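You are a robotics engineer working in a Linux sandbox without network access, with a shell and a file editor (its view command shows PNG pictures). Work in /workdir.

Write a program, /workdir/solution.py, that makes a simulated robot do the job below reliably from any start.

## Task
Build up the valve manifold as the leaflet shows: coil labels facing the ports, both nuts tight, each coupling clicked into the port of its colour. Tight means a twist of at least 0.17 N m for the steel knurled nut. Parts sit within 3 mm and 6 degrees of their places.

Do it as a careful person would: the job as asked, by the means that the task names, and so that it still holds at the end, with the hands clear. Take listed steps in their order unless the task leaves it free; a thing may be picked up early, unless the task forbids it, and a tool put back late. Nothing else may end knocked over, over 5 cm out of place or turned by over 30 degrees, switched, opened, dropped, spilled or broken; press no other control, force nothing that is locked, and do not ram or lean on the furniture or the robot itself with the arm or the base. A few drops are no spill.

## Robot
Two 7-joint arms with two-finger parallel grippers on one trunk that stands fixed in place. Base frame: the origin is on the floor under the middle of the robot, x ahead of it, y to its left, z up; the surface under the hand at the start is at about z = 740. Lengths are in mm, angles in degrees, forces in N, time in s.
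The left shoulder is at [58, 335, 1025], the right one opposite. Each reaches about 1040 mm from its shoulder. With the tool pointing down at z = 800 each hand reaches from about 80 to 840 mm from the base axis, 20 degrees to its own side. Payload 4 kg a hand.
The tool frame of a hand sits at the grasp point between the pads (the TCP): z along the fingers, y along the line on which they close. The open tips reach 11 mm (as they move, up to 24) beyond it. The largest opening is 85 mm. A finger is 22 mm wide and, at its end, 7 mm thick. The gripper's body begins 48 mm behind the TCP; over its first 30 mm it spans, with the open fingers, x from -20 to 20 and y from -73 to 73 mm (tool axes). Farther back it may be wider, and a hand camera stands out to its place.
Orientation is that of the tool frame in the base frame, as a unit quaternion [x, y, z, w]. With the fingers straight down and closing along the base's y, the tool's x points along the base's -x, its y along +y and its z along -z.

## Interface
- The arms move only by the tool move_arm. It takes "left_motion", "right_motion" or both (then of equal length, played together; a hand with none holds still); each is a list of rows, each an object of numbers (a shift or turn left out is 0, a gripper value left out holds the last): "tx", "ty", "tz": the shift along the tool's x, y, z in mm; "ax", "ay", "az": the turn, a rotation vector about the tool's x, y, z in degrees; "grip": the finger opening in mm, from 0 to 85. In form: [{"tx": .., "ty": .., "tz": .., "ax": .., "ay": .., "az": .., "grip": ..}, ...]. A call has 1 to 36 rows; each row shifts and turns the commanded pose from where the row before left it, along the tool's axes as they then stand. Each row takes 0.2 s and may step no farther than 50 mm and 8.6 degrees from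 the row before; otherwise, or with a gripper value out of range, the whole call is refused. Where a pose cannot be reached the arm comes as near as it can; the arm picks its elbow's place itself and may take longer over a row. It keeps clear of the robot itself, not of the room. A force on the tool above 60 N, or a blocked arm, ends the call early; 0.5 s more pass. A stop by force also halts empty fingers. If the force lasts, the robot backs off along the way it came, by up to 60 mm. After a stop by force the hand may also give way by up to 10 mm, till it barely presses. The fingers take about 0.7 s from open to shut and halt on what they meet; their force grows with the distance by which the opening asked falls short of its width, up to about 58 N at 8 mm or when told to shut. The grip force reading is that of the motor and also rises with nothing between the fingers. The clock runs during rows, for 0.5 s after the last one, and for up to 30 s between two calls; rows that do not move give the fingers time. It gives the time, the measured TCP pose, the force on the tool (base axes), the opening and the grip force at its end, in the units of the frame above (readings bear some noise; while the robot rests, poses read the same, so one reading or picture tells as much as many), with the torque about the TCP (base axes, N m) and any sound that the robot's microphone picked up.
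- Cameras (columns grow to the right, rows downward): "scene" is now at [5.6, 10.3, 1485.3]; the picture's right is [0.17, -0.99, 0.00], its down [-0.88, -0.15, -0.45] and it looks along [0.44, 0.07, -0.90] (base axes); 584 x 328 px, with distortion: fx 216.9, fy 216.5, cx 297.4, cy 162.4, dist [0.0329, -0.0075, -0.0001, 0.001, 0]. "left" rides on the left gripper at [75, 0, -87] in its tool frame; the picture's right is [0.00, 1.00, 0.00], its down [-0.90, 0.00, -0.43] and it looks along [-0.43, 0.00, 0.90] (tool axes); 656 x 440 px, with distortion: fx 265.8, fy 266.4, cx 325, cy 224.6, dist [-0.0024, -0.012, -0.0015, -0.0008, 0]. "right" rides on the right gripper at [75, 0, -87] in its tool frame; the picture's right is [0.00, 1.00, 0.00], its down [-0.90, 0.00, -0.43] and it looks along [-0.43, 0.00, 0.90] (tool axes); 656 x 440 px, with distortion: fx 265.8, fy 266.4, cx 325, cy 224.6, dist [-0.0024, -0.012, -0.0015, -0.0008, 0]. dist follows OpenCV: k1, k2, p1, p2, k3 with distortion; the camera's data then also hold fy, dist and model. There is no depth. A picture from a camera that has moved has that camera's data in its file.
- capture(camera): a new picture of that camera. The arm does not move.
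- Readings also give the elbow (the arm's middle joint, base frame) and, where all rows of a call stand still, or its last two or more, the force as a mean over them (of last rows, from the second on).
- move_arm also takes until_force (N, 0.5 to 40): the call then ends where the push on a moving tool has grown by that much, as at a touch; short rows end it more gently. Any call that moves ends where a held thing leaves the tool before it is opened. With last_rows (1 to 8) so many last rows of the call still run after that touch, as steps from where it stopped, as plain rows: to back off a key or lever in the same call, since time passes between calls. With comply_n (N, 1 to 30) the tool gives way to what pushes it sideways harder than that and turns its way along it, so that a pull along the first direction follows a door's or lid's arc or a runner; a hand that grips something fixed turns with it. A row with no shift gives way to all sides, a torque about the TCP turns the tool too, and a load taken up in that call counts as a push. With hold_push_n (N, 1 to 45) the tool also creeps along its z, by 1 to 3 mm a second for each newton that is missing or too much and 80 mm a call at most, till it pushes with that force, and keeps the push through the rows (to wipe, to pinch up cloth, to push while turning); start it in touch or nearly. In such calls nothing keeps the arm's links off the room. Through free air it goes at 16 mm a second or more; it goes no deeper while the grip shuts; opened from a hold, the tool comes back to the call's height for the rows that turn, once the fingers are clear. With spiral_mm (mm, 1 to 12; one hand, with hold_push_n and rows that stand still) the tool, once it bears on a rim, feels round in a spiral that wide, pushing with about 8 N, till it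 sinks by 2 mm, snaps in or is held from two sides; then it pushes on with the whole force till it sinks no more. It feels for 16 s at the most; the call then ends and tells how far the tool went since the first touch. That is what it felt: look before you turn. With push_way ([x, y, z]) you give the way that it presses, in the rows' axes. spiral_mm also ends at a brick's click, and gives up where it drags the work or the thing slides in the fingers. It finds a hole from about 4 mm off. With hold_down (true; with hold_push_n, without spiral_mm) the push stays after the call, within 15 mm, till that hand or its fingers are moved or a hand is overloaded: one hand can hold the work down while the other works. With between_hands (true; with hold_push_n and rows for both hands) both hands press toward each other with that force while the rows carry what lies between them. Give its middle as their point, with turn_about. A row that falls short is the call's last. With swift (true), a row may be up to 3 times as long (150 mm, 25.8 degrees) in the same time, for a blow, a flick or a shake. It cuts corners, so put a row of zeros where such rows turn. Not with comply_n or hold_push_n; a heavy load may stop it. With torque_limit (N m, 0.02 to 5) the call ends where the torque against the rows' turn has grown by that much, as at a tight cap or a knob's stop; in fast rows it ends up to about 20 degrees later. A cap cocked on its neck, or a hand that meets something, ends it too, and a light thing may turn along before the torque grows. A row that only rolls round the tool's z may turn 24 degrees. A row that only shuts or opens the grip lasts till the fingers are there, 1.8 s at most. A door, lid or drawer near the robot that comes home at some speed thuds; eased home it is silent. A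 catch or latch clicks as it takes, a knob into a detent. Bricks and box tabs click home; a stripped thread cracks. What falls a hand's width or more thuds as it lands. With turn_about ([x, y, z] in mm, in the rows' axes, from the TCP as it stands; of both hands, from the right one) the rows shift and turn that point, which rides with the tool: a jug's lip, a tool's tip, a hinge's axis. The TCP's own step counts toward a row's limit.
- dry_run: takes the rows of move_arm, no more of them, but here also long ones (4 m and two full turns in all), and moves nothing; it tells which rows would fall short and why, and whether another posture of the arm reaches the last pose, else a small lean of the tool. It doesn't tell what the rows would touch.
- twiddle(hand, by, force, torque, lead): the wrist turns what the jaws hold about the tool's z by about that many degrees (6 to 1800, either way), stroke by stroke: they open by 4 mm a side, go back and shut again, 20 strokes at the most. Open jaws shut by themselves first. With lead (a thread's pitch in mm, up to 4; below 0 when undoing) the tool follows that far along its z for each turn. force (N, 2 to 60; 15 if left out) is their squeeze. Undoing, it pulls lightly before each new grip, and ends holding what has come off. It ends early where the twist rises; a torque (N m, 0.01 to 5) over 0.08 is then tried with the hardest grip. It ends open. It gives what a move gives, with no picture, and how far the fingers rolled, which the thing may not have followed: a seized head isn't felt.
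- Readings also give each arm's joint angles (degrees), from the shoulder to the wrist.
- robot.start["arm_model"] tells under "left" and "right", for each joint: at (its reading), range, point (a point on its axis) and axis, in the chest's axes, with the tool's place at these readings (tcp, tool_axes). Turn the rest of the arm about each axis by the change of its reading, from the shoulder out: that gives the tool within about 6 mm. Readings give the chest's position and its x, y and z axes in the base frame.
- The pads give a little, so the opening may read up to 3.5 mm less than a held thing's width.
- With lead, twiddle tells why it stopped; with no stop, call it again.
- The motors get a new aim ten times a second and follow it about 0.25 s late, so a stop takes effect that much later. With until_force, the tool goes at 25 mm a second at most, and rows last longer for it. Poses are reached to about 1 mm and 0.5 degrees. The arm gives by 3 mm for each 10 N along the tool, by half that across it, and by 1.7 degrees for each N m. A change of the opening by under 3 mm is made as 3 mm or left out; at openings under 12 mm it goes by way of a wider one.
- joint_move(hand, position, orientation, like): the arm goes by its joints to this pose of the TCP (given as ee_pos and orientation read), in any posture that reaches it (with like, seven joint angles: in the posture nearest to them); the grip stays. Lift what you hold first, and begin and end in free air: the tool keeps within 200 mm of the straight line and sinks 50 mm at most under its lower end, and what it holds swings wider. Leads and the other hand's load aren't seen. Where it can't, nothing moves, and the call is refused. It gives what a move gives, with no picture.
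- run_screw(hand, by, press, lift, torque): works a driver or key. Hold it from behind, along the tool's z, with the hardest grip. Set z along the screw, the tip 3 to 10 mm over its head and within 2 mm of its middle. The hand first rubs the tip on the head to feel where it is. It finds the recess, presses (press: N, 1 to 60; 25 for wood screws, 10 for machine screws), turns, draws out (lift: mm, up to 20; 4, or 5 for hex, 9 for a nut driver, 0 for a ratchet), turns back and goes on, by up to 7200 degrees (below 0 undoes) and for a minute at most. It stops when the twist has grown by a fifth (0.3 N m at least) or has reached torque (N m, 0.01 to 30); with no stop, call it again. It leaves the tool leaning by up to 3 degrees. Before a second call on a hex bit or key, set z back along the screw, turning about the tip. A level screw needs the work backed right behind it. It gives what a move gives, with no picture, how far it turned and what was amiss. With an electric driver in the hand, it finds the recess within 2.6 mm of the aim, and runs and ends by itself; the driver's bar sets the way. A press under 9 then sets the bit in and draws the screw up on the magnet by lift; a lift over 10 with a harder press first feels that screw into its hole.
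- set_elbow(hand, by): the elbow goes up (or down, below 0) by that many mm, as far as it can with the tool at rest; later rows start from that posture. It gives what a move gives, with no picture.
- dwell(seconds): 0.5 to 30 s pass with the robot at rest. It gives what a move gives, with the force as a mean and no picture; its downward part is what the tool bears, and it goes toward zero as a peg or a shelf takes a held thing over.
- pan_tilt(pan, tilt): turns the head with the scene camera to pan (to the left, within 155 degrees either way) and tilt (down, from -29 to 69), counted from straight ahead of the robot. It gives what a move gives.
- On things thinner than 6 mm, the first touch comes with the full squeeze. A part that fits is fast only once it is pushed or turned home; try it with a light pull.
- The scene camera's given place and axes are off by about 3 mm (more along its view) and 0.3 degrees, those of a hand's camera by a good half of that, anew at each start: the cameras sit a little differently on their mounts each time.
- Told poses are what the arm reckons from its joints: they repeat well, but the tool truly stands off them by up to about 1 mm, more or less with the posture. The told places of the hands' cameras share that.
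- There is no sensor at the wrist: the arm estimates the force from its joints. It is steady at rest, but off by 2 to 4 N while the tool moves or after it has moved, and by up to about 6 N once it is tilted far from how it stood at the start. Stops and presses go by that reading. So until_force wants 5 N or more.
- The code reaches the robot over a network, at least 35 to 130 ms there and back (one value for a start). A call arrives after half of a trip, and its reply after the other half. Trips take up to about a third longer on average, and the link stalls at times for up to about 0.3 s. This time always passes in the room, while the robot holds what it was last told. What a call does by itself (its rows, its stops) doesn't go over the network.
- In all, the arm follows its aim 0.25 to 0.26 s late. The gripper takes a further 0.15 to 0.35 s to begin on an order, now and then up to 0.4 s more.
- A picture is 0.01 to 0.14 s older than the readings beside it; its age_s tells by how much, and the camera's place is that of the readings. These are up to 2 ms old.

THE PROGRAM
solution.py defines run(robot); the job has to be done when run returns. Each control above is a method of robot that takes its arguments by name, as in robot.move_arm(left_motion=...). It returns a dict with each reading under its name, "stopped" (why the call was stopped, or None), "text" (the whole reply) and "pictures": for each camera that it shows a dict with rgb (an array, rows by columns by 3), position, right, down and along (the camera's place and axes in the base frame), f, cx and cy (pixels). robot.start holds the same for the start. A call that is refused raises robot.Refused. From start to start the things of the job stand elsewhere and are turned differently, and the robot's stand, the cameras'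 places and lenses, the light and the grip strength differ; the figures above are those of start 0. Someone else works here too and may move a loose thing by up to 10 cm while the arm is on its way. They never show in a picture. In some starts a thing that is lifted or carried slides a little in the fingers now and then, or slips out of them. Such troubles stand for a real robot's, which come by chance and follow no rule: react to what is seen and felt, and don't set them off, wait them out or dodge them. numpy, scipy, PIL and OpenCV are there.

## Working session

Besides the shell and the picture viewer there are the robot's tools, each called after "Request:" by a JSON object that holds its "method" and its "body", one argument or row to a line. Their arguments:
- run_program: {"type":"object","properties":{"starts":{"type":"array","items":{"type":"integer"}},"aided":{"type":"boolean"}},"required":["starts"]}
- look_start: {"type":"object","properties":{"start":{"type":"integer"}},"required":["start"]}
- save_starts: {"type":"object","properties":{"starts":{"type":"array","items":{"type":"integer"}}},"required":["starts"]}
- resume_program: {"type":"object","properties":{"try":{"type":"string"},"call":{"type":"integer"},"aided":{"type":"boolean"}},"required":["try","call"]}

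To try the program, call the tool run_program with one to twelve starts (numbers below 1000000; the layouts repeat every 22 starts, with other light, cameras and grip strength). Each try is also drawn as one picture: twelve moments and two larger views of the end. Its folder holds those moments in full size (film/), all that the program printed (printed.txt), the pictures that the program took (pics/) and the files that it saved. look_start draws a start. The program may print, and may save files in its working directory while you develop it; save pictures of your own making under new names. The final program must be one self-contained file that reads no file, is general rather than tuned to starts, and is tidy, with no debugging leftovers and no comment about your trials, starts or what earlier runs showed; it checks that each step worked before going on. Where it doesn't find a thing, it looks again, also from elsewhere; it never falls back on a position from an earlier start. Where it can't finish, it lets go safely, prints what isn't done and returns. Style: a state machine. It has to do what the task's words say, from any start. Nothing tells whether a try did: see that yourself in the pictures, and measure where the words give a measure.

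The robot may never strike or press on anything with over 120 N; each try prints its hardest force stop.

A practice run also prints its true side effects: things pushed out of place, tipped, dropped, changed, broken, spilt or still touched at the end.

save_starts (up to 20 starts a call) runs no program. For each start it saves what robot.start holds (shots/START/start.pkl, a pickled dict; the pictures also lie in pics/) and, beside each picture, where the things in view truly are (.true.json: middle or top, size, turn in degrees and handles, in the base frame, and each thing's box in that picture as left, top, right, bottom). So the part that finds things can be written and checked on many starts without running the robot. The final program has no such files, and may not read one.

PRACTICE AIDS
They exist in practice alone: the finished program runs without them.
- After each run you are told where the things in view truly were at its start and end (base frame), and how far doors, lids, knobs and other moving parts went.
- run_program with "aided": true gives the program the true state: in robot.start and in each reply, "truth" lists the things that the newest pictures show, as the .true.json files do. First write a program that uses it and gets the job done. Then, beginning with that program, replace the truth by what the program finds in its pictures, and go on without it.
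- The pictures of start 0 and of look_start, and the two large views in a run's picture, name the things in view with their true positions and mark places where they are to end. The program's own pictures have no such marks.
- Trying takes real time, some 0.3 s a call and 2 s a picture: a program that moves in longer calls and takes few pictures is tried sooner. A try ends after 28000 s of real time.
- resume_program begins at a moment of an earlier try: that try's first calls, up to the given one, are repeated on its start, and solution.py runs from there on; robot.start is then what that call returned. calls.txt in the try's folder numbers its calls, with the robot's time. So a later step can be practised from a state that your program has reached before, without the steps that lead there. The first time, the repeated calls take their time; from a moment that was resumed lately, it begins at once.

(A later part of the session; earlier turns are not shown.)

```bash
cd /workdir && ls -d src_bak_047; awk '{print length}' solution.py | sort -n | tail -3; sed -n 1,520p solution.py
```

```text
src_bak_047
133
133
135
"""Builds up the valve manifold: plungers, core tubes, coils, clamp bar, nuts, couplings."""
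import re
from contextlib import suppress
from copy import copy
from dataclasses import dataclass, replace
from functools import cached_property, lru_cache
from itertools import permutations, product

import cv2
import numpy as np
from numpy.linalg import norm
from scipy.spatial import ConvexHull
from scipy.spatial.transform import Rotation

# ---------------------------------------------------------------- geometry
# Poses are 4 x 4 matrices; lengths are in mm, angles in degrees.

X, Y, Z = np.eye(3)


def shift(x=0.0, y=0.0, z=0.0):
    pose = np.eye(4)
    pose[:3, 3] = x, y, z
    return pose


def turn(rotvec):
    pose = np.eye(4)
    pose[:3, :3] = cv2.Rodrigues(np.radians(np.asarray(rotvec, float)))[0]
    return pose


def twist(step):
    """The pose of a shift (first three numbers) and a rotation vector (last three)."""
    return shift(*step[:3]) @ turn(step[3:])


def rotvec(pose):
    return Rotation.from_matrix(pose[:3, :3]).as_rotvec(degrees=True)


def inverse(pose):
    back = np.eye(4)
    back[:3, :3] = pose[:3, :3].T
    back[:3, 3] = -pose[:3, 3] @ pose[:3, :3]
    return back


def apply(pose, points):
    return np.asarray(points) @ pose[:3, :3].T + pose[:3, 3]


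def unit(vectors):
    return vectors / (norm(vectors, axis=-1, keepdims=True) + 1e-12)


def angle(a, b):
    return np.degrees(np.arccos(np.clip(unit(a) @ unit(b), -1, 1)))


def heading(vector):
    return np.degrees(np.arctan2(vector[1], vector[0]))


def wrap(degrees):
    return (degrees + 180) % 360 - 180


def gap(a, b):
    """The distance and the angle between two poses."""
    return norm(a[:3, 3] - b[:3, 3]), norm(rotvec(inverse(a) @ b))


def ring(radius, count):
    return radius * np.array([apply(turn(k * 360 / count * Z), X) for k in range(count)])


def grid(*axes):
    return np.stack(np.meshgrid(*axes, indexing="ij"), -1).reshape(-1, len(axes)).astype(float)


def between(a, b, spacing):
    """Evenly spread points strictly between a and b."""
    count = max(1, int(round(norm(np.subtract(b, a)) / spacing)))
    return np.add(a, np.outer((np.arange(count) + 0.5) / count, np.subtract(b, a)))


class Shape:
    """A rigid thing: convex pieces for collision and occlusion, and the lines that a camera sees of it."""

    def __init__(self, spacing=2.0):
        self.spacing = spacing
        self.corners = []                     # per piece
        self.planes = np.zeros((0, 4))        # outward, piece after piece
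        self.first_plane = []
        self.skin = np.zeros((0, 3))          # points along the edges of the pieces
        self.lines = np.zeros((0, 4, 3))      # point, tangent and the normals of the two faces that meet there
        self.barrels = np.zeros((0, 4))       # point on an axis along z, radius

    def prism(self, low, high):
        """Adds the convex piece between two polygons with matching corners."""
        low, high = np.asarray(low, float), np.asarray(high, float)
        self.corners.append(np.vstack([low, high]))
        self.first_plane.append(len(self.planes))
        self.planes = np.vstack([self.planes, np.unique(ConvexHull(self.corners[-1]).equations.round(5), axis=0)])
        sides = [*zip(low, high), *zip(low, np.roll(low, 1, 0)), *zip(high, np.roll(high, 1, 0))]
        self.skin = np.vstack([self.skin, low, high] + [between(a, b, 2 * self.spacing) for a, b in sides
                                                        if norm(a - b) > 2 * self.spacing])
        self.middle = (self.skin.min(0) + self.skin.max(0)) / 2
        self.extent = self.skin.max(0) - self.middle
        self.reach = norm(self.skin - self.middle, axis=1).max()
        return self

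    def block(self, xs, ys, zs):
        ring = [(xs[0], ys[0]), (xs[1], ys[0]), (xs[1], ys[1]), (xs[0], ys[1])]
        return self.prism(*[[(x, y, z) for x, y in ring] for z in zs])

    def outline(self, radius, at, half):
        """Points and outward normals round a rectangle with rounded corners; half is its straight part."""
        count = 4 * max(2, int(round(np.pi * radius / 2 / self.spacing)))
        turns = (np.arange(count) + 0.5) * 2 * np.pi / count
        normals = np.stack([np.cos(turns), np.sin(turns), 0 * turns], 1)
        points = radius * normals + np.sign(normals) * (*half, 0)
        for out, along in ((X, Y), (-X, Y), (Y, X), (-Y, X)):
            length = along[:2] @ half
            if length:
                side = between(-length * along, length * along, self.spacing) + out * (abs(out[:2] @ half) + radius)
                points, normals = np.vstack([points, side]), np.vstack([normals, np.tile(out, (len(side), 1))])
        return points + (*at, 0), normals

    def add_lines(self, points, tangents, one_face, other_face):
        self.lines = np.vstack([self.lines, np.stack(np.broadcast_arrays(points, tangents, one_face, other_face), 1)])

    def circle(self, radius, z, at=(0, 0), facing=1):
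        """Adds a hole's rim or a printed ring on a face that looks up (1) or down (-1)."""
        points, normals = self.outline(radius, at, (0, 0))
        self.add_lines(points + z * Z, np.cross(Z, normals), facing * Z, facing * Z)
        return self

    def polygon(self, corners, facing):
        """Adds an outline printed on a face."""
        for a, b in zip(corners, np.roll(corners, 1, 0)):
            self.add_lines(between(a, b, self.spacing), unit(b - a), facing, facing)

    def post(self, radius, zs, at=(0, 0), half=(0, 0), bevel=0.0, rims=(-1, 1)):
        """Adds a cylinder along z or, with half, a box with rounded upright edges."""
        turns = (np.arange(12) + 0.5) * np.pi / 6
        ways = np.stack([np.cos(turns), np.sin(turns), 0 * turns], 1)
        ring = radius * ways + np.sign(ways) * (*half, 0) + (*at, 0)
        self.prism(ring + zs[0] * Z, ring + zs[1] * Z)
        points, normals = self.outline(radius - bevel, at, half)
        for facing in rims:
            self.add_lines(points + (zs[facing > 0] - facing * bevel) * Z, np.cross(Z, normals), facing * Z, normals)
        for axis in np.unique(grid([-1, 1], [-1, 1]) * half + at, axis=0):
            along = between((*axis, zs[0] + 2 * bevel), (*axis, zs[1] - 2 * bevel), self.spacing)
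            self.barrels = np.vstack([self.barrels, np.c_[along, np.full(len(along), radius)]])
        return self

    def distance(self, points):
        """How far the points lie outside the shape (a little less near its corners)."""
        heights = points @ self.planes[:, :3].T + self.planes[:, 3]
        return np.maximum.reduceat(heights, self.first_plane, axis=1).min(1)

    def hides(self, points, eye, grow):
        """Which points the shape, grown by so many mm, hides from the eye."""
        start = self.planes[:, :3] @ eye + self.planes[:, 3] - grow
        rate = (points - eye) @ self.planes[:, :3].T + 1e-9
        hit = -start / rate
        enter = np.maximum.reduceat(np.where(rate < 0, hit, 0), self.first_plane, axis=1)
        leave = np.minimum.reduceat(np.where(rate > 0, hit, 1), self.first_plane, axis=1)
        return (enter < leave).any(1)

    def contour(self, eye):
        """The points and tangents of the lines seen from the eye."""
        points, tangents, one_face, other_face = self.lines.transpose(1, 0, 2)
        front = np.maximum(((eye - points) * one_face).sum(1), ((eye - points) * other_face).sum(1)) > 0
        axis, radius = self.barrels[:, :3], self.barrels[:, 3:]
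        toward = (eye - axis) * (1, 1, 0)
        near = radius / (norm(toward, axis=1, keepdims=True) + 1e-9)
        side = np.cross(Z, unit(toward)) * radius * np.sqrt(np.maximum(0, 1 - near ** 2))
        middle, outside = axis + unit(toward) * radius * near, near[:, 0] < 1
        points = np.vstack([points[front], (middle + side)[outside], (middle - side)[outside]])
        tangents = np.vstack([tangents[front], np.tile(Z, (2 * outside.sum(), 1))])
        shown = ~self.hides(points, eye, -0.5)
        return points[shown], tangents[shown]


class Body:
    """A shape at a pose."""

    def __init__(self, shape, pose):
        self.shape, self.pose = shape, pose

    @property
    def middle(self):
        return apply(self.pose, self.shape.middle)

    @property
    def lowest(self):
        return (self.shape.skin @ self.pose[2, :3]).min() + self.pose[2, 3]

    def distance(self, points):
        return self.shape.distance(apply(inverse(self.pose), points))

    def hides(self, points, eye, grow=1.0):
        rays, off = points - eye, self.middle - eye
        close = (rays @ off) ** 2 > (off @ off - (self.shape.reach + grow) ** 2) * np.einsum("ij,ij->i", rays, rays)
        if close.any():
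            back = inverse(self.pose)
            close[close] = self.shape.hides(apply(back, points[close]), apply(back, eye), grow)
        return close

    def overlaps(self, other):
        return min(self.clearance([other], 0), other.distance(self.middle[None])[0]) < -2.5

    def clearance(self, others, enough=15.0):
        """The distance to the nearest of the other bodies, up to enough."""
        least = enough
        for other in others:
            if norm(other.middle - self.middle) < self.shape.reach + other.shape.reach + least:
                for a, b in ((self, other), (other, self)):
                    points = apply(inverse(b.pose) @ a.pose, a.shape.skin)
                    points = points[(np.abs(points - b.shape.middle) < b.shape.extent + least).all(1)]
                    if len(points):
                        least = min(least, b.shape.distance(points).min())
        return least


# ---------------------------------------------------------------- the gripper

DOWN = turn(180 * Y)                                                  # fingers straight down
MOUNT = shift(75, 0, -87.3) @ turn(-25.5 * Y) @ turn(90 * Z)          # a hand's camera, as drawn
CAMERA_CORNER = np.array([104, 0, -77])
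PAD_HALF_WIDTH = 11.0
PAD_CORNERS = np.outer((-1, 1), PAD_HALF_WIDTH * X)                   # from the middle of the tips
OPEN = 85.0


def tip_reach(opening):
    """How far the finger tips stand beyond the TCP; their links swing them forward as they shut."""
    return 10.6 + np.sqrt(57.5 ** 2 - (opening / 2 - 5.5) ** 2) - 44.0


@lru_cache(maxsize=None)
def gripper_shape(opening):
    tip, inner = tip_reach(opening), opening / 2
    shape = Shape(spacing=2.5)
    for side in (-1, 1):
        for width, profile in (
                (PAD_HALF_WIDTH, [(inner, tip), (inner + 7, tip), (inner + 7, tip - 37), (inner, tip - 37)]),
                (10, [(inner + 7, tip - 6), (inner + 11.5, tip - 6), (inner + 14, tip - 37), (inner + 7, tip - 37)]),
                (20, [(inner, tip - 36), (inner + 14, tip - 35), (inner + 31, tip - 42), (67, tip - 85), (67, -96),
                      (4, -96)])):
            shape.prism(*[[(x, side * y, z) for y, z in profile] for x in (-width, width)])
    shape.spacing = 5.0
    shape.block((-20, 20), (-30, 30), (-96, -48)).post(41, (-310, -92), rims=())
    shape.block((-54, -30), (-19, 19), (-120, -77)).block((58, 104), (-16, 16), (-125, -77))
    return shape.block((38, 93), (-50, 50), (-160, -130))


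@lru_cache(maxsize=None)
def finger_shape(opening):
    """The part of the gripper that hides things from its own camera."""
    shape = Shape(spacing=5.0)
    for corners in gripper_shape(opening).corners[:7]:
        shape.prism(*np.split(corners, 2))
    return shape


def pad_shape(opening):
    """The two pads, with the edges that the hand's camera sees."""
    tip, inner = tip_reach(opening), opening / 2
    shape = Shape()
    for side in (-1, 1):
        shape.block((-PAD_HALF_WIDTH, PAD_HALF_WIDTH), (side * inner, side * (inner + 6.5)), (tip - 37.4, tip - 2.5))
        for edge in (((-11, 0, -7), (-11, 0, -36)), ((11, 6.5, -5), (11, 6.5, -36)), ((-5, 0, 0), (5, 0, 0)),
                     ((-11, 0.8, -37.3), (-11, 2.6, -37.3)), ((11, 2, -37.4), (11, 5.5, -37.4)),
                     ((10.2, 1, -2.5), (10.2, 5.5, -2.5))):
            a, b = np.add(edge, (0, inner, tip)) * (1, side, 1)
            shape.add_lines(np.linspace(a, b, 6), unit(b - a), X, X)
    return shape


# ---------------------------------------------------------------- the things on the bench
# A part's frame has its origin in the middle of its foot and z up, as the part is fitted.
# The manifold's frame has its origin on top of the block, in the middle seat, and x from the ports to the seats.

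FOOT_HEIGHT, HOLDER_HEIGHT, BLOCK_HEIGHT = 4.0, 18.0, 30.0
STATIONS = (54.0, 0.0, -54.0)       # y of the seats and ports
PORT_X = -44.0
STUDS = (98.0, -98.0)
THREAD_PITCH = 1.0
PORT_COLOURS = ("green", "red", "blue")
ROUND = tuple(range(0, 360, 15))
UPRIGHT = 0 * Y
LEANS = (0, 20, 38, 56, 74, 106, 124, 142, 160, 180)


@dataclass(eq=False)
class Kind:
    name: str
    shape: Shape
    colour: str
    count: int
    spins: tuple                    # turns about z that leave it the same
    tumbles: tuple = (UPRIGHT,)     # rotation vectors of the ways it can rest, from the usual one to the most awkward
    leans: tuple = LEANS            # tilts about y at which it is sought if it may be propped up on something
    widths: tuple = ()              # (axis, width) across which it can be gripped
    grip_heights: tuple = ()        # where it is gripped, the best place first
    grip_span: tuple = ()           # the heights between which the pads can bear on it
    grip_offsets: tuple = (0,)      # along x
    skews: tuple = ()               # sideways leans of the hand with which it can still be fetched from afar
    finger_floor: float = 0.0       # the fingers stay above this height of the upright part
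    lead_in: float = 0.0            # how far above its place it first meets the assembly
    drop_in: float = 5.5            # how far above its place it can be let go
    looseness: tuple = (0, 0, 0)    # how far it can turn about x, y and z while it stands there
    plainness: float = 1.0          # how well its outline shows; polished steel mirrors the bench
    marks: tuple = ()               # (colour, points) that tell which way round it is

    def tumbled(self, tumble):
        """Its pose on the plane z = 0, over the origin, when it is turned by that rotation vector."""
        pose = turn(tumble) @ shift(z=-self.shape.middle[2])
        return shift(z=-apply(pose, self.shape.skin)[:, 2].min()) @ pose

    @cached_property
    def rests(self):
        return [self.tumbled(tumble) for tumble in self.tumbles]

    def rank(self, pose):
        """Which of the ways to rest a pose is."""
        return np.argmin([min(norm((rest @ turn(spin * Z) - pose)[2, :3]) for spin in self.spins) for rest in self.rests])

    def period(self, pose):
        """The least turn about the vertical that leaves it the same in this pose."""
        return 360 // len(self.spins) if abs(pose[2, 2]) > 0.9 else 360


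def block_shape():
    shape = Shape(2.5).post(3, (-BLOCK_HEIGHT, 0), at=(-22, 0), half=(43, 112), rims=(1,))
    for y in STATIONS:
        shape.circle(11.85, 0, (PORT_X, y)).circle(6.6, 0, (PORT_X, y)).circle(12.4, 0, (0, y))
    foot = np.array([(-53.5, -139.3, -26), (9.5, -139.3, -26), (9.5, 139.3, -26), (-53.5, 139.3, -26)])
    shape.polygon(foot, Z)
    return shape.prism(foot - FOOT_HEIGHT * Z, foot).block((-29, -15), (-135, 135), (-26, -20))         # with its bolts


def coil_shape():
    shape = Shape().post(4.4, (0, 36), half=(11.6, 13.6), bevel=0.3).circle(7.75, 36).circle(7.75, 0, facing=-1)
    shape.polygon(np.array([(-11.2, -18, 5.6), (11.2, -18, 5.6), (11.2, -18, 30.4), (-11.2, -18, 30.4)]), -Y)     # the label
    return shape.post(1, (8, 28), at=(0, 19), half=(9, 2)).block((-8, 8), (22, 31), (15, 21))


def bar_shape():
    shape = Shape(2.5).post(5, (0, 12), half=(105, 8), bevel=0.3)
    for x in STATIONS:
        shape.circle(8.6, 12, (x, 0))
    for x in STUDS:
        shape.circle(4.1, 12, (x, 0))
    return shape


def leaflet_shape():
    """The leaflet on its stand, from the middle of its lower edge; it leans back along x."""
    shape = Shape(6.0).prism(*[[(0, y, 0), (148, y, 264), (195, y, 0)] for y in (-210, 210)])
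    slope = unit(np.array([148, 0, 262]))
    for inset in (0, 8):            # the sheet's edge and the printed frame
        shape.polygon([2 * Z + (150 + up * (150 - inset)) * slope + side * (210 - inset) * Y
                       for up, side in ((-1, -1), (-1, 1), (1, 1), (1, -1))], Z - 2 * X)
    return shape


def plunger_shape():
    return Shape(1.5).post(4, (0, 2.5), rims=()).post(4.9, (2.5, 36), bevel=0.4, rims=(-1,)).circle(4.1, 36)


def tube_shape():
    return Shape().post(10.9, (0, 5), bevel=0.3).post(7.3, (5, 50), bevel=0.6, rims=(1,))


def nut_shape():
    return Shape().post(7, (0, 5.5), rims=(-1,)).post(11.7, (5.5, 17), bevel=0.3).circle(3, 17).circle(3, 0, facing=-1)


def coupling_shape():
    shape = Shape(1.5).post(4, (0.5, 12), bevel=0.4, rims=(-1,)).post(8, (12, 33.3), bevel=0.3)
    return shape.post(2.8, (33.3, 38.7), rims=()).post(3.4, (38.7, 41.7), rims=(-1,)).post(2.8, (41.7, 44.8), rims=(1,))


BLOCK = block_shape()
STUD = Shape(2.5).post(5.4, (0, 34.5)).post(3, (34.5, 58), bevel=0.3, rims=(1,))
LEAFLET = leaflet_shape()
HOLDER_POCKETS = grid((-48, 0, 48), (-22, 22), (5,))

HOLDER = Kind("parts holder", Shape(3.0).post(6, (0, HOLDER_HEIGHT), half=(66, 34), bevel=0.3), "slate", 1, (0, 180))
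PLUNGER = Kind("plunger", plunger_shape(), "steel", 3, ROUND, tumbles=(UPRIGHT, 90 * Y),
               widths=((Y, 10), (Z, 36)), grip_heights=(20,), grip_span=(3, 35), finger_floor=16, lead_in=14,
               looseness=(12, 12, 0), plainness=0.6, marks=(("black", grid([0], (-1.5, 0, 1.5), [1])),))
TUBE = Kind("core tube", tube_shape(), "brass", 3, ROUND, tumbles=(UPRIGHT, 94.6 * Y, 180 * Y),
            widths=((Y, 14.7),), grip_heights=(31, 35), grip_span=(6, 49), finger_floor=23, lead_in=27)
COIL = Kind("coil", coil_shape(), "black", 3, (0,), tumbles=(UPRIGHT, -49 * X, 90 * X, 90 * Y, -90 * Y, -131 * X, 180 * Y),
            widths=((X, 32), (Z, 36)), grip_heights=(18, 26, 32), grip_span=(0, 36), finger_floor=22, lead_in=45,
            looseness=(0, 0, 40), skews=(8, 15, 22), marks=(("brass", grid((-6, 0, 6), (25, 28), [18])),))
BAR = Kind("clamp bar", bar_shape(), "red", 1, (0, 180), leans=(4, 8, 12, 16, 20, -4, -8, -12, -16, -20),
           widths=((Y, 26),), grip_heights=(6, 10, 14), grip_span=(0, 12), finger_floor=2, lead_in=22,
           grip_offsets=(0, -20, 20, -40, 40), skews=(6, 9, 12))
NUT = Kind("nut", nut_shape(), "steel", 2, ROUND, tumbles=(UPRIGHT, 49.5 * Y, 90 * Y, 180 * Y),
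           widths=((Y, 23.2),), grip_heights=(10, 13, 15, 7, 4), grip_span=(5.5, 17), finger_floor=2.5, lead_in=4,
           drop_in=0.8)
COUPLINGS = [Kind(f"{colour} coupling", coupling_shape(), colour, 1, ROUND, tumbles=(90 * Y,),
                  widths=((Y, 16), (Z, 45)), grip_heights=(20, 24), grip_span=(12, 33), finger_floor=13, lead_in=3.5,
                  drop_in=2.8, looseness=(12, 12, 0)) for colour in PORT_COLOURS]
KINDS = (HOLDER, BAR, COIL, TUBE, *COUPLINGS, NUT, PLUNGER)         # the plainest to see first


class Thing(Body):
    def __init__(self, kind, pose):
        super().__init__(kind.shape, pose)
        self.kind = kind
        self.match = 0.0            # how well it agreed with the pictures
        self.fitted = False
        self.sure = kind is BAR or (kind is not NUT and pose[2, 2] > 0.9)
        self.evidence = float(self.sure)        # for its lying this way round rather than end for end

    def end_for_end(self):
        lies = self.kind is not COIL and abs(self.pose[2, 2]) < (0.9 if self.kind is NUT else 0.15)
        axis = Z if lies else self.pose[:3, 1]
        return Thing(self.kind, shift(*self.middle) @ turn(180 * axis) @ shift(*-self.middle) @ self.pose)

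    def play(self, sideways, upward, spin):
        """Its freedom while it rests on something."""
        return Play([self], shift(*self.middle), (sideways, sideways, upward, 0, 0, spin * (self.kind.period(self.pose) > 20)))


# ---------------------------------------------------------------- pictures and model fitting

EDGE_WAYS = 8
BENCH_SPOTS = grid(np.arange(350, 850, 20), np.arange(-650, 320, 20), [740])
COLOURS = {     # least and most of: hue, saturation and brightness with the bench as white, and mm to the next edge
    "red": ((-20, 0.35, 0.15, 0), (15, 1, 9, 999)),
    "green": ((100, 0.25, 0.15, 0), (165, 1, 9, 999)),
    "blue": ((200, 0.38, 0.15, 0), (245, 1, 9, 999)),
    "brass": ((28, 0.35, 0.15, 0), (58, 1, 9, 999)),
    "slate": ((195, 0.1, 0.2, 0), (245, 0.38, 9, 999)),
    "black": ((-60, 0, 0, 0), (300, 0.4, 0.48, 999)),
    "steel": ((-60, 0, 0, 0), (300, 0.2, 9, 7))}


def rows_and_columns(pixels):
    return np.intp(pixels.imag + 0.5), np.intp(pixels.real + 0.5)


def sample(picture, pixels):
    return cv2.remap(picture, np.float32(pixels.real), np.float32(pixels.imag), cv2.INTER_LINEAR, borderMode=cv2.BORDER_REPLICATE)


class View:
    """A picture of a hand's camera, with the pose of the hand that took it."""

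    def __init__(self, picture, camera, tool, opening, load=None):
        self.camera, self.tool, self.rgb = camera, tool, np.ascontiguousarray(picture["rgb"], np.uint8)
        self.focal = np.array([picture["f"], picture.get("fy", picture["f"])])
        self.centre = complex(picture["cx"], picture["cy"])
        self.lens = np.asarray(picture.get("dist", np.zeros(5)), float)
        self.hand = [Body(finger_shape(round(opening)), tool)]          # and what it holds
        if load:
            self.hand.append(Body(load.shape, tool @ load.pose))
        self.known = ()             # bodies whose edges don't count

    def without(self, bodies):
        """The same view, less the edges that these bodies account for."""
        view = copy(self)
        view.known = list(bodies)
        vars(view).pop("edge_distances", None)
        return view

    @property
    def pose(self):
        return self.tool @ self.camera.pose

    @property
    def eye(self):
        return self.pose[:3, 3]

    @cached_property
    def smooth(self):
        return cv2.GaussianBlur(self.rgb.astype(np.float32), (0, 0), 0.8)

    @cached_property
    def grey(self):
        """The colour of the bench in this picture, whatever the camera's cast."""
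        samples = self.smooth[::4, ::4].reshape(-1, 3)
        on_bench = self.smooth[rows_and_columns(self.project(BENCH_SPOTS[self.unhidden(BENCH_SPOTS, ())]))]
        balanced = samples / (np.median(on_bench if len(on_bench) else samples, 0) + 1)
        brightness = balanced.mean(1)
        plain = (brightness > 0.35 * np.percentile(brightness, 80)) & (np.ptp(balanced, axis=1) < 0.2 * brightness)
        return np.median(samples[plain] if plain.any() else samples, 0) + 1

    @cached_property
    def edge_distances(self):
        """For each direction of edges, how far each pixel is from one, in quarter pixels."""
        dx, dy = cv2.Sobel(self.smooth, cv2.CV_32F, 1, 0), cv2.Sobel(self.smooth, cv2.CV_32F, 0, 1)
        xx, yy, xy = (np.einsum("ijk,ijk->ij", a, b) for a, b in ((dx, dx), (dy, dy), (dx, dy)))
        strength = np.sqrt(xx + yy)
        strength *= 20 / max(np.median(strength[::3, ::3]), 5)
        way = np.arctan2(*(cv2.GaussianBlur(part, (0, 0), 0.7) for part in (2 * xy, xx - yy))) / 2
        edges = cv2.Canny(np.int16(strength * np.cos(way)), np.int16(strength * np.sin(way)), 40, 80, L2gradient=True)
        for body in self.known:
            radius = round(1.5 + 1.2 * self.scale(body.middle))
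            for row, column in zip(*rows_and_columns(self.contour(body, self.known)[1])):
                cv2.circle(edges, (int(column), int(row)), radius, 0, cv2.FILLED)
        blanks = ((edges == 0) | (np.abs(np.cos(way - k * np.pi / EDGE_WAYS)) < 0.92) for k in range(EDGE_WAYS))
        return np.uint8([np.minimum(255, 4 * cv2.distanceTransform(np.uint8(blank), cv2.DIST_L2, 3)) for blank in blanks])

    def project(self, points):
        """The pixels of points, as complex numbers: column + row * j."""
        back = inverse(self.pose)
        x, y, depth = back[:3, :3] @ points.reshape(-1, 3).T + back[:3, 3:]
        depth = np.maximum(depth, 0.5 * np.hypot(x, y))
        x, y = x / depth, y / depth
        k1, k2, p1, p2, k3 = self.lens
```

Request:
{"method": "run_program", "body": {
  "starts": [600,601,602,603,604,605,606,607,608,609,610]
}}

```text
start 600: the program ran to its end; ended at 1535 s after 602 calls; force stops 0; side effects: none; picture: runs/047_start600/film.png
truly, at the start (base frame, mm): valve plunger middle [544.0, -38.0, 758.0], turned -55.0 degrees; brass core tube middle [714.0, 10.0, 765.0], turned 127.0 degrees; black solenoid coil middle [719.0, -442.0, 758.0], turned -170.0 degrees; valve plunger middle [510.0, 35.0, 758.0], turned 67.0 degrees; brass core tube middle [349.0, 162.0, 765.0], turned -162.0 degrees; black solenoid coil middle [420.0, -384.0, 758.0], turned 169.0 degrees; valve plunger middle [649.0, 82.0, 758.0], turned -23.0 degrees; brass core tube middle [705.0, -157.0, 765.0], turned 152.0 degrees; black solenoid coil middle [674.0, -286.0, 758.0], turned 52.0 degrees; red clamp bar middle [415.0, -67.0, 746.0], turned 106.0 degrees; blue outlet coupling middle [715.0, 158.0, 748.0], turned 66.0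 degrees; red outlet coupling middle [664.0, -105.0, 748.0], turned -37.0 degrees; green outlet coupling middle [663.0, -45.0, 748.0], turned -111.0 degrees; steel knurled nut middle [557.0, -327.0, 748.0], turned -175.0 degrees; steel knurled nut middle [381.0, -233.0, 748.0], turned 129.0 degrees; valve parts holder middle [555.0, 145.0, 749.0], turned -90.0 degrees
truly, at the end (base frame, mm): brass core tube middle [617.0, -110.0, 790.0], turned 142.0 degrees; black solenoid coil middle [624.0, -56.0, 788.0], turned -90.0 degrees; brass core tube middle [617.0, -164.0, 790.0], turned -42.0 degrees; black solenoid coil middle [624.0, -164.0, 788.0], turned -90.0 degrees; brass core tube middle [618.0, -56.0, 790.0], turned 134.0 degrees; black solenoid coil middle [624.0, -110.0, 788.0], turned -90.0 degrees; red clamp bar middle [618.0, -110.0, 812.0], turned 90.0 degrees; blue outlet coupling middle [573.0, -56.0, 781.0], turned -180.0 degrees; red outlet coupling middle [573.0, -110.0, 781.0], turned -123.0 degrees; green outlet coupling middle [573.0, -164.0, 781.0], turned -102.0 degrees; steel knurled nut middle [617.0, -12.0, 827.0], turned -73.0 degrees; steel knurled nut middle [617.0, -208.0, 826.0], turned 0.0 degrees; valve parts holder middle [555.0, 145.0, 749.0], turned -90.0 degrees
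The manifold is built up.

start 601: the program ran to its end; ended at 1456 s after 632 calls; force stops 0; side effects: none; picture: runs/047_start601/film.png
truly, at the start (base frame, mm): valve plunger middle [512.0, 35.0, 758.0], turned -49.0 degrees; brass core tube middle [761.0, 38.0, 765.0], turned -21.0 degrees; black solenoid coil middle [568.0, -419.0, 758.0], turned -88.0 degrees; valve plunger middle [823.0, 96.0, 758.0], turned 111.0 degrees; brass core tube middle [412.0, -121.0, 765.0], turned 149.0 degrees; black solenoid coil middle [512.0, -224.0, 758.0], turned -98.0 degrees; valve plunger middle [482.0, -143.0, 758.0], turned 86.0 degrees; brass core tube middle [578.0, 193.0, 765.0], turned 70.0 degrees; black solenoid coil middle [688.0, -543.0, 758.0], turned 72.0 degrees; red clamp bar middle [736.0, -228.0, 746.0], turned 88.0 degrees; blue outlet coupling middle [693.0, 31.0, 748.0], turned -112.0 degrees; red outlet coupling middle [685.0, -36.0, 748.0], turned 50.0 degrees; green outlet coupling middle [514.0, -64.0, 748.0], turned -139.0 degrees; steel knurled nut middle [598.0, -369.0, 748.0], turned -160.0 degrees; steel knurled nut middle [690.0, -462.0, 748.0], turned -58.0 degrees; valve parts holder middle [605.0, 45.0, 749.0], turned -90.0 degrees
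truly, at the end (base frame, mm): brass core tube middle [667.0, -210.0, 790.0], turned -20.0 degrees; black solenoid coil middle [674.0, -210.0, 788.0], turned -90.0 degrees; brass core tube middle [667.0, -156.0, 790.0], turned 121.0 degrees; black solenoid coil middle [673.0, -156.0, 788.0], turned -90.0 degrees; brass core tube middle [667.0, -264.0, 790.0], turned -19.0 degrees; black solenoid coil middle [674.0, -264.0, 788.0], turned -90.0 degrees; red clamp bar middle [667.0, -210.0, 812.0], turned 90.0 degrees; blue outlet coupling middle [623.0, -156.0, 781.0], turned 179.0 degrees; red outlet coupling middle [623.0, -210.0, 781.0], turned -102.0 degrees; green outlet coupling middle [623.0, -264.0, 781.0], turned -180.0 degrees; steel knurled nut middle [667.0, -308.0, 826.0], turned 167.0 degrees; steel knurled nut middle [667.0, -112.0, 826.0], turned -37.0 degrees; valve parts holder middle [605.0, 45.0, 749.0], turned -90.0 degrees
Hitch: the clamp bar is not where it was
Hitch: the red coupling is not where it was
The manifold is built up.

start 602: the program ran to its end; ended at 1532 s after 649 calls; force stops 0; side effects: none; picture: runs/047_start602/film.png
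truly, at the start (base frame, mm): valve plunger middle [434.0, 35.0, 758.0], turned 27.0 degrees; brass core tube middle [636.0, 192.0, 765.0], turned -40.0 degrees; black solenoid coil middle [386.0, -61.0, 758.0], turned 24.0 degrees; valve plunger middle [767.0, 57.0, 758.0], turned -144.0 degrees; brass core tube middle [444.0, -42.0, 765.0], turned 51.0 degrees; black solenoid coil middle [748.0, -393.0, 758.0], turned 21.0 degrees; valve plunger middle [622.0, 320.0, 758.0], turned 79.0 degrees; brass core tube middle [751.0, 157.0, 765.0], turned 154.0 degrees; black solenoid coil middle [593.0, -294.0, 758.0], turned 10.0 degrees; red clamp bar middle [719.0, -118.0, 746.0], turned 91.0 degrees; blue outlet coupling middle [396.0, 223.0, 748.0], turned -171.0 degrees; red outlet coupling middle [437.0, 302.0, 748.0], turned -29.0 degrees; green outlet coupling middle [507.0, 53.0, 748.0], turned -140.0 degrees; steel knurled nut middle [673.0, -166.0, 748.0], turned -11.0 degrees; steel knurled nut middle [675.0, 51.0, 748.0], turned -165.0 degrees; valve parts holder middle [555.0, 195.0, 749.0], turned -90.0 degrees
truly, at the end (base frame, mm): brass core tube middle [617.0, -6.0, 790.0], turned -55.0 degrees; black solenoid coil middle [623.0, -6.0, 788.0], turned -90.0 degrees; brass core tube middle [617.0, -60.0, 790.0], turned 66.0 degrees; black solenoid coil middle [623.0, -114.0, 788.0], turned -90.0 degrees; brass core tube middle [617.0, -114.0, 790.0], turned 93.0 degrees; black solenoid coil middle [624.0, -60.0, 788.0], turned -90.0 degrees; red clamp bar middle [617.0, -60.0, 812.0], turned 90.0 degrees; blue outlet coupling middle [573.0, -6.0, 781.0], turned 85.0 degrees; red outlet coupling middle [573.0, -60.0, 781.0], turned 102.0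 degrees; green outlet coupling middle [574.0, -114.0, 781.0], turned -38.0 degrees; steel knurled nut middle [617.0, 38.0, 826.0], turned 19.0 degrees; steel knurled nut middle [617.0, -158.0, 826.0], turned -106.0 degrees; valve parts holder middle [555.0, 195.0, 749.0], turned -90.0 degrees
Hitch: the blue coupling is not where it was
The manifold is built up.

start 603: the program ran to its end; ended at 1345 s after 565 calls; force stops 0; side effects: none; picture: runs/047_start603/film.png
truly, at the start (base frame, mm): valve plunger middle [469.0, -30.0, 758.0], turned 131.0 degrees; brass core tube middle [455.0, -75.0, 765.0], turned 155.0 degrees; black solenoid coil middle [400.0, -423.0, 758.0], turned 5.0 degrees; valve plunger middle [723.0, -74.0, 758.0], turned 31.0 degrees; brass core tube middle [534.0, -189.0, 765.0], turned 103.0 degrees; black solenoid coil middle [490.0, -251.0, 758.0], turned 158.0 degrees; valve plunger middle [383.0, 59.0, 758.0], turned 178.0 degrees; brass core tube middle [580.0, 161.0, 765.0], turned -20.0 degrees; black solenoid coil middle [700.0, -299.0, 758.0], turned -133.0 degrees; red clamp bar middle [844.0, 47.0, 746.0], turned -39.0 degrees; blue outlet coupling middle [672.0, -123.0, 748.0], turned 89.0 degrees; red outlet coupling middle [394.0, -2.0, 748.0], turned -115.0 degrees; green outlet coupling middle [706.0, 8.0, 748.0], turned 106.0 degrees; steel knurled nut middle [780.0, -179.0, 748.0], turned -46.0 degrees; steel knurled nut middle [497.0, -449.0, 748.0], turned -42.0 degrees; valve parts holder middle [555.0, 45.0, 749.0], turned -90.0 degrees
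truly, at the end (base frame, mm): black solenoid coil middle [624.0, -265.0, 788.0], turned -90.0 degrees; black solenoid coil middle [623.0, -156.0, 788.0], turned -90.0 degrees; black solenoid coil middle [623.0, -211.0, 788.0], turned -90.0 degrees; red clamp bar middle [618.0, -211.0, 812.0], turned -90.0 degrees; blue outlet coupling middle [573.0, -156.0, 781.0], turned 102.0 degrees; red outlet coupling middle [573.0, -210.0, 781.0], turned -180.0 degrees; green outlet coupling middle [573.0, -264.0, 781.0], turned 164.0 degrees; steel knurled nut middle [617.0, -308.0, 826.0], turned -104.0 degrees; steel knurled nut middle [617.0, -112.0, 826.0], turned -22.0 degrees; valve parts holder middle [555.0, 45.0, 749.0], turned -90.0 degrees
The manifold is built up.

start 604: the program ran to its end; ended at 1561 s after 637 calls; force stops 0; side effects: none; picture: runs/047_start604/film.png
truly, at the start (base frame, mm): valve plunger middle [757.0, 50.0, 758.0], turned -167.0 degrees; brass core tube middle [469.0, -23.0, 765.0], turned 28.0 degrees; black solenoid coil middle [411.0, -185.0, 758.0], turned 99.0 degrees; valve plunger middle [763.0, -50.0, 758.0], turned -72.0 degrees; brass core tube middle [463.0, -249.0, 765.0], turned -167.0 degrees; black solenoid coil middle [397.0, -251.0, 758.0], turned 53.0 degrees; valve plunger middle [741.0, -150.0, 758.0], turned -160.0 degrees; brass core tube middle [480.0, -152.0, 765.0], turned -28.0 degrees; black solenoid coil middle [508.0, -365.0, 758.0], turned -15.0 degrees; red clamp bar middle [721.0, -299.0, 746.0], turned -84.0 degrees; blue outlet coupling middle [721.0, -51.0, 748.0], turned 96.0 degrees; red outlet coupling middle [672.0, -252.0, 748.0], turned -88.0 degrees; green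 outlet coupling middle [531.0, -185.0, 748.0], turned -116.0 degrees; steel knurled nut middle [594.0, -384.0, 748.0], turned 69.0 degrees; steel knurled nut middle [424.0, -431.0, 748.0], turned -100.0 degrees; valve parts holder middle [555.0, 45.0, 749.0], turned -90.0 degrees
truly, at the end (base frame, mm): black solenoid coil middle [623.0, -210.0, 788.0], turned -90.0 degrees; black solenoid coil middle [624.0, -265.0, 788.0], turned -90.0 degrees; black solenoid coil middle [624.0, -156.0, 788.0], turned -90.0 degrees; red clamp bar middle [618.0, -211.0, 812.0], turned -90.0 degrees; blue outlet coupling middle [574.0, -156.0, 781.0], turned 34.0 degrees; red outlet coupling middle [573.0, -211.0, 781.0], turned 168.0 degrees; green outlet coupling middle [573.0, -264.0, 781.0], turned -124.0 degrees; steel knurled nut middle [617.0, -112.0, 827.0], turned 89.0 degrees; steel knurled nut middle [617.0, -308.0, 826.0], turned -143.0 degrees; valve parts holder middle [555.0, 45.0, 749.0], turned -90.0 degrees
Hitch: joint_move was refused: it found no way there; nothing moved
The manifold is built up.

start 605: the program ran to its end; ended at 1347 s after 556 calls; force stops 0; side effects: none; picture: runs/047_start605/film.png
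truly, at the start (base frame, mm): valve plunger middle [471.0, -107.0, 758.0], turned -92.0 degrees; brass core tube middle [698.0, 214.0, 765.0], turned -119.0 degrees; black solenoid coil middle [435.0, -183.0, 758.0], turned 84.0 degrees; valve plunger middle [529.0, -109.0, 745.0], turned 80.0 degrees; brass core tube middle [695.0, 102.0, 765.0], turned -172.0 degrees; black solenoid coil middle [755.0, -468.0, 758.0], turned 16.0 degrees; valve plunger middle [709.0, -68.0, 758.0], turned -103.0 degrees; brass core tube middle [752.0, -89.0, 765.0], turned 4.0 degrees; black solenoid coil middle [440.0, -265.0, 758.0], turned 89.0 degrees; red clamp bar middle [683.0, -206.0, 746.0], turned -93.0 degrees; blue outlet coupling middle [486.0, -45.0, 748.0], turned -164.0 degrees; red outlet coupling middle [466.0, 115.0, 748.0], turned 96.0 degrees; green outlet coupling middle [652.0, 166.0, 748.0], turned 75.0 degrees; steel knurled nut middle [768.0, -35.0, 748.0], turned 25.0 degrees; steel knurled nut middle [614.0, -394.0, 748.0], turned -47.0 degrees; valve parts holder middle [555.0, 95.0, 749.0], turned -90.0 degrees
truly, at the end (base frame, mm): brass core tube middle [617.0, -214.0, 790.0], turned -103.0 degrees; black solenoid coil middle [624.0, -160.0, 788.0], turned -90.0 degrees; brass core tube middle [617.0, -160.0, 790.0], turned 143.0 degrees; black solenoid coil middle [623.0, -106.0, 788.0], turned -90.0 degrees; brass core tube middle [617.0, -106.0, 790.0], turned 19.0 degrees; black solenoid coil middle [623.0, -215.0, 788.0], turned -90.0 degrees; red clamp bar middle [618.0, -160.0, 812.0], turned -90.0 degrees; blue outlet coupling middle [573.0, -106.0, 781.0], turned -179.0 degrees; red outlet coupling middle [573.0, -160.0, 781.0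], turned -177.0 degrees; green outlet coupling middle [573.0, -214.0, 781.0], turned 180.0 degrees; steel knurled nut middle [617.0, -258.0, 826.0], turned -67.0 degrees; steel knurled nut middle [617.0, -62.0, 827.0], turned 54.0 degrees; valve parts holder middle [555.0, 95.0, 749.0], turned -90.0 degrees
The manifold is built up.

start 606: the program ran to its end; ended at 1583 s after 700 calls; force stops 0; side effects: none; picture: runs/047_start606/film.png
truly, at the start (base frame, mm): valve plunger middle [688.0, 46.0, 758.0], turned -21.0 degrees; brass core tube middle [768.0, -142.0, 765.0], turned 89.0 degrees; black solenoid coil middle [592.0, -499.0, 758.0], turned 20.0 degrees; valve plunger middle [559.0, -131.0, 758.0], turned 116.0 degrees; brass core tube middle [507.0, -30.0, 765.0], turned 56.0 degrees; black solenoid coil middle [397.0, -481.0, 758.0], turned -58.0 degrees; valve plunger middle [685.0, 11.0, 758.0], turned -84.0 degrees; brass core tube middle [822.0, 125.0, 765.0], turned 160.0 degrees; black solenoid coil middle [526.0, -249.0, 758.0], turned -32.0 degrees; red clamp bar middle [431.0, -132.0, 746.0], turned 147.0 degrees; blue outlet coupling middle [781.0, -28.0, 748.0], turned -103.0 degrees; red outlet coupling middle [752.0, 122.0, 748.0], turned 136.0 degrees; green outlet coupling middle [831.0, 42.0, 748.0], turned 77.0 degrees; steel knurled nut middle [695.0, -379.0, 748.0], turned -11.0 degrees; steel knurled nut middle [741.0, -189.0, 748.0], turned 106.0 degrees; valve parts holder middle [605.0, 45.0, 749.0], turned -90.0 degrees
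truly, at the end (base frame, mm): brass core tube middle [667.0, -210.0, 790.0], turned 44.0 degrees; black solenoid coil middle [674.0, -156.0, 788.0], turned -90.0 degrees; brass core tube middle [667.0, -156.0, 790.0], turned 12.0 degrees; black solenoid coil middle [674.0, -264.0, 788.0], turned -90.0 degrees; brass core tube middle [667.0, -264.0, 790.0], turned 114.0 degrees; black solenoid coil middle [673.0, -211.0, 788.0], turned -91.0 degrees; red clamp bar middle [668.0, -210.0, 812.0], turned 90.0 degrees; blue outlet coupling middle [623.0, -156.0, 781.0], turned -34.0 degrees; red outlet coupling middle [623.0, -210.0, 781.0], turned -169.0 degrees; green outlet coupling middle [623.0, -264.0, 781.0], turned 0.0 degrees; steel knurled nut middle [667.0, -112.0, 826.0], turned -4.0 degrees; steel knurled nut middle [667.0, -308.0, 826.0], turned 60.0 degrees; valve parts holder middle [605.0, 45.0, 749.0], turned -90.0 degrees
Hitch: the right hand was stopped: stopped (right hand): the held thing left the tool; the commanded pose is now the measured one
Hitch: the left hand was stopped: stopped (left hand): the held thing left the tool; the commanded pose is now the measured one
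The manifold is built up.

start 607: the program ran to its end; ended at 1233 s after 505 calls; force stops 0; side effects: none; picture: runs/047_start607/film.png
truly, at the start (base frame, mm): valve plunger middle [679.0, -174.0, 758.0], turned 169.0 degrees; brass core tube middle [633.0, 17.0, 765.0], turned -88.0 degrees; black solenoid coil middle [590.0, -455.0, 758.0], turned 74.0 degrees; valve plunger middle [488.0, -199.0, 758.0], turned -142.0 degrees; brass core tube middle [640.0, 66.0, 765.0], turned 157.0 degrees; black solenoid coil middle [399.0, -255.0, 758.0], turned 137.0 degrees; valve plunger middle [526.0, -117.0, 758.0], turned 91.0 degrees; brass core tube middle [515.0, -149.0, 765.0], turned -179.0 degrees; black solenoid coil middle [767.0, -425.0, 758.0], turned 2.0 degrees; red clamp bar middle [728.0, -166.0, 746.0], turned -86.0 degrees; blue outlet coupling middle [468.0, -142.0, 748.0], turned 96.0 degrees; red outlet coupling middle [502.0, -292.0, 748.0], turned -49.0 degrees; green outlet coupling middle [791.0, 8.0, 748.0], turned 50.0 degrees; steel knurled nut middle [638.0, -529.0, 748.0], turned -125.0 degrees; steel knurled nut middle [576.0, -387.0, 748.0], turned -39.0 degrees; valve parts holder middle [555.0, 45.0, 749.0], turned -90.0 degrees
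truly, at the end (base frame, mm): brass core tube middle [617.0, -210.0, 790.0], turned -103.0 degrees; black solenoid coil middle [624.0, -210.0, 788.0], turned -90.0 degrees; black solenoid coil middle [623.0, -156.0, 788.0], turned -89.0 degrees; black solenoid coil middle [624.0, -264.0, 788.0], turned -90.0 degrees; red clamp bar middle [618.0, -210.0, 812.0], turned -90.0 degrees; red outlet coupling middle [573.0, -210.0, 781.0], turned 179.0 degrees; green outlet coupling middle [573.0, -264.0, 781.0], turned 166.0 degrees; steel knurled nut middle [617.0, -112.0, 827.0], turned -75.0 degrees; steel knurled nut middle [617.0, -308.0, 826.0], turned -53.0 degrees; valve parts holder middle [555.0, 45.0, 749.0], turned -90.0 degrees
The manifold is built up.

start 608: the program ran to its end; ended at 1646 s after 707 calls; force stops 0; side effects: none; picture: runs/047_start608/film.png
truly, at the start (base frame, mm): valve plunger middle [545.0, 148.0, 758.0], turned 36.0 degrees; brass core tube middle [786.0, 49.0, 765.0], turned 6.0 degrees; black solenoid coil middle [720.0, -486.0, 758.0], turned -17.0 degrees; valve plunger middle [513.0, 156.0, 758.0], turned -112.0 degrees; brass core tube middle [508.0, -268.0, 765.0], turned -166.0 degrees; black solenoid coil middle [659.0, -608.0, 758.0], turned 6.0 degrees; valve plunger middle [769.0, -118.0, 758.0], turned 107.0 degrees; brass core tube middle [707.0, 9.0, 765.0], turned 118.0 degrees; black solenoid coil middle [585.0, -417.0, 758.0], turned -134.0 degrees; red clamp bar middle [724.0, -318.0, 746.0], turned -135.0 degrees; blue outlet coupling middle [598.0, 157.0, 748.0], turned 137.0 degrees; red outlet coupling middle [652.0, -88.0, 748.0], turned -26.0 degrees; green outlet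 coupling middle [710.0, -106.0, 748.0], turned 65.0 degrees; steel knurled nut middle [439.0, -123.0, 748.0], turned -132.0 degrees; steel knurled nut middle [595.0, -514.0, 748.0], turned 41.0 degrees; valve parts holder middle [555.0, 45.0, 749.0], turned -90.0 degrees
truly, at the end (base frame, mm): brass core tube middle [617.0, -210.0, 790.0], turned -24.0 degrees; black solenoid coil middle [624.0, -210.0, 788.0], turned -90.0 degrees; black solenoid coil middle [624.0, -264.0, 788.0], turned -90.0 degrees; black solenoid coil middle [623.0, -156.0, 788.0], turned -90.0 degrees; red clamp bar middle [617.0, -211.0, 812.0], turned -91.0 degrees; blue outlet coupling middle [574.0, -156.0, 781.0], turned 169.0 degrees; red outlet coupling middle [573.0, -210.0, 781.0], turned 167.0 degrees; green outlet coupling middle [573.0, -264.0, 781.0], turned 101.0 degrees; steel knurled nut middle [617.0, -308.0, 826.0], turned 166.0 degrees; steel knurled nut middle [617.0, -112.0, 827.0], turned 82.0 degrees; valve parts holder middle [555.0, 45.0, 749.0], turned -90.0 degrees
Hitch: the right hand was stopped: stopped in row 6 (right hand): the held thing left the tool; the commanded pose is now the measured one
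Hitch: the right hand was stopped: stopped in row 6 (right hand): the held thing left the tool; the commanded pose is now the measured one
The manifold is built up.

start 609: the program ran to its end; ended at 1374 s after 582 calls; force stops 0; side effects: none; picture: runs/047_start609/film.png
truly, at the start (base frame, mm): valve plunger middle [719.0, -45.0, 758.0], turned -159.0 degrees; brass core tube middle [335.0, 74.0, 765.0], turned -131.0 degrees; black solenoid coil middle [691.0, -167.0, 758.0], turned 166.0 degrees; valve plunger middle [670.0, 162.0, 758.0], turned 150.0 degrees; brass core tube middle [651.0, 57.0, 765.0], turned -55.0 degrees; black solenoid coil middle [636.0, -361.0, 758.0], turned -128.0 degrees; valve plunger middle [477.0, -75.0, 758.0], turned 154.0 degrees; brass core tube middle [755.0, -15.0, 765.0], turned -154.0 degrees; black solenoid coil middle [756.0, -337.0, 758.0], turned 59.0 degrees; red clamp bar middle [525.0, -200.0, 746.0], turned -96.0 degrees; blue outlet coupling middle [482.0, 23.0, 748.0], turned -121.0 degrees; red outlet coupling middle [418.0, 114.0, 748.0], turned -5.0 degrees; green outlet coupling middle [735.0, 141.0, 748.0], turned 127.0 degrees; steel knurled nut middle [771.0, -256.0, 748.0], turned -177.0 degrees; steel knurled nut middle [454.0, -414.0, 748.0], turned 148.0 degrees; valve parts holder middle [555.0, 145.0, 749.0], turned -90.0 degrees
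truly, at the end (base frame, mm): brass core tube middle [617.0, -110.0, 790.0], turned -162.0 degrees; black solenoid coil middle [624.0, -164.0, 788.0], turned -90.0 degrees; brass core tube middle [617.0, -56.0, 790.0], turned -56.0 degrees; black solenoid coil middle [623.0, -56.0, 788.0], turned -90.0 degrees; brass core tube middle [617.0, -164.0, 790.0], turned 161.0 degrees; black solenoid coil middle [623.0, -111.0, 788.0], turned -90.0 degrees; red clamp bar middle [618.0, -110.0, 812.0], turned -90.0 degrees; blue outlet coupling middle [573.0, -56.0, 781.0], turned -178.0 degrees; red outlet coupling middle [573.0, -110.0, 781.0], turned -179.0 degrees; green outlet coupling middle [573.0, -164.0, 781.0], turned -31.0 degrees; steel knurled nut middle [617.0, -208.0, 826.0], turned -145.0 degrees; steel knurled nut middle [617.0, -12.0, 826.0], turned 167.0 degrees; valve parts holder middle [555.0, 145.0, 749.0], turned -90.0 degrees
The manifold is built up.

start 610: the program ran to its end; ended at 1466 s after 602 calls; force stops 0; side effects: none; picture: runs/047_start610/film.png
truly, at the start (base frame, mm): valve plunger middle [462.0, 4.0, 758.0], turned -118.0 degrees; brass core tube middle [644.0, 6.0, 765.0], turned -16.0 degrees; black solenoid coil middle [367.0, -496.0, 758.0], turned 140.0 degrees; valve plunger middle [685.0, 45.0, 758.0], turned 118.0 degrees; brass core tube middle [788.0, -26.0, 765.0], turned 170.0 degrees; black solenoid coil middle [494.0, -384.0, 758.0], turned 137.0 degrees; valve plunger middle [677.0, 157.0, 758.0], turned 179.0 degrees; brass core tube middle [479.0, -308.0, 765.0], turned 130.0 degrees; black solenoid coil middle [686.0, -352.0, 758.0], turned -18.0 degrees; red clamp bar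 middle [691.0, -193.0, 746.0], turned 80.0 degrees; blue outlet coupling middle [356.0, 63.0, 748.0], turned 12.0 degrees; red outlet coupling middle [710.0, -37.0, 748.0], turned 124.0 degrees; green outlet coupling middle [736.0, 50.0, 748.0], turned -76.0 degrees; steel knurled nut middle [508.0, -260.0, 748.0], turned 120.0 degrees; steel knurled nut middle [778.0, -192.0, 748.0], turned 143.0 degrees; valve parts holder middle [555.0, 45.0, 749.0], turned -90.0 degrees
truly, at the end (base frame, mm): brass core tube middle [617.0, -210.0, 790.0], turned -47.0 degrees; black solenoid coil middle [624.0, -264.0, 788.0], turned -90.0 degrees; brass core tube middle [617.0, -264.0, 790.0], turned 52.0 degrees; black solenoid coil middle [624.0, -156.0, 788.0], turned -90.0 degrees; brass core tube middle [617.0, -156.0, 790.0], turned 116.0 degrees; black solenoid coil middle [623.0, -210.0, 788.0], turned -90.0 degrees; red clamp bar middle [617.0, -210.0, 812.0], turned 90.0 degrees; blue outlet coupling middle [573.0, -156.0, 781.0], turned -179.0 degrees; red outlet coupling middle [573.0, -210.0, 781.0], turned 170.0 degrees; green outlet coupling middle [573.0, -264.0, 781.0], turned -180.0 degrees; steel knurled nut middle [617.0, -112.0, 826.0], turned 111.0 degrees; steel knurled nut middle [617.0, -308.0, 826.0], turned 79.0 degrees; valve parts holder middle [555.0, 45.0, 749.0], turned -90.0 degrees
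Hitch: the coil is not where it was
The manifold is built up.
```

```bash
cd /workdir && ls runs/047_start607/pics | tail -12; ls runs/047_start607/film; tail -12 runs/047_start607/calls.txt | cut -c1-220
```

```text
528_right.json
528_right.png
545_right.json
545_right.png
547_right.json
547_right.png
549_right.json
549_right.png
551_right.json
551_right.png
553_right.json
553_right.png
00_0s.png
01_27s.png
02_75s.png
03_136s.png
04_171s.png
05_243s.png
06_304s.png
07_438s.png
08_593s.png
09_814s.png
10_1125s.png
11_1233s.png
494 1211.9 s move_arm
495 1213.7 s move_arm
496 1213.8 s capture
497 1220.4 s move_arm
498 1220.5 s capture
499 1222.1 s move_arm
500 1222.3 s capture
501 1223.9 s move_arm
502 1224.0 s capture
503 1226.5 s move_arm
504 1226.6 s capture
505 1232.7 s move_arm
```

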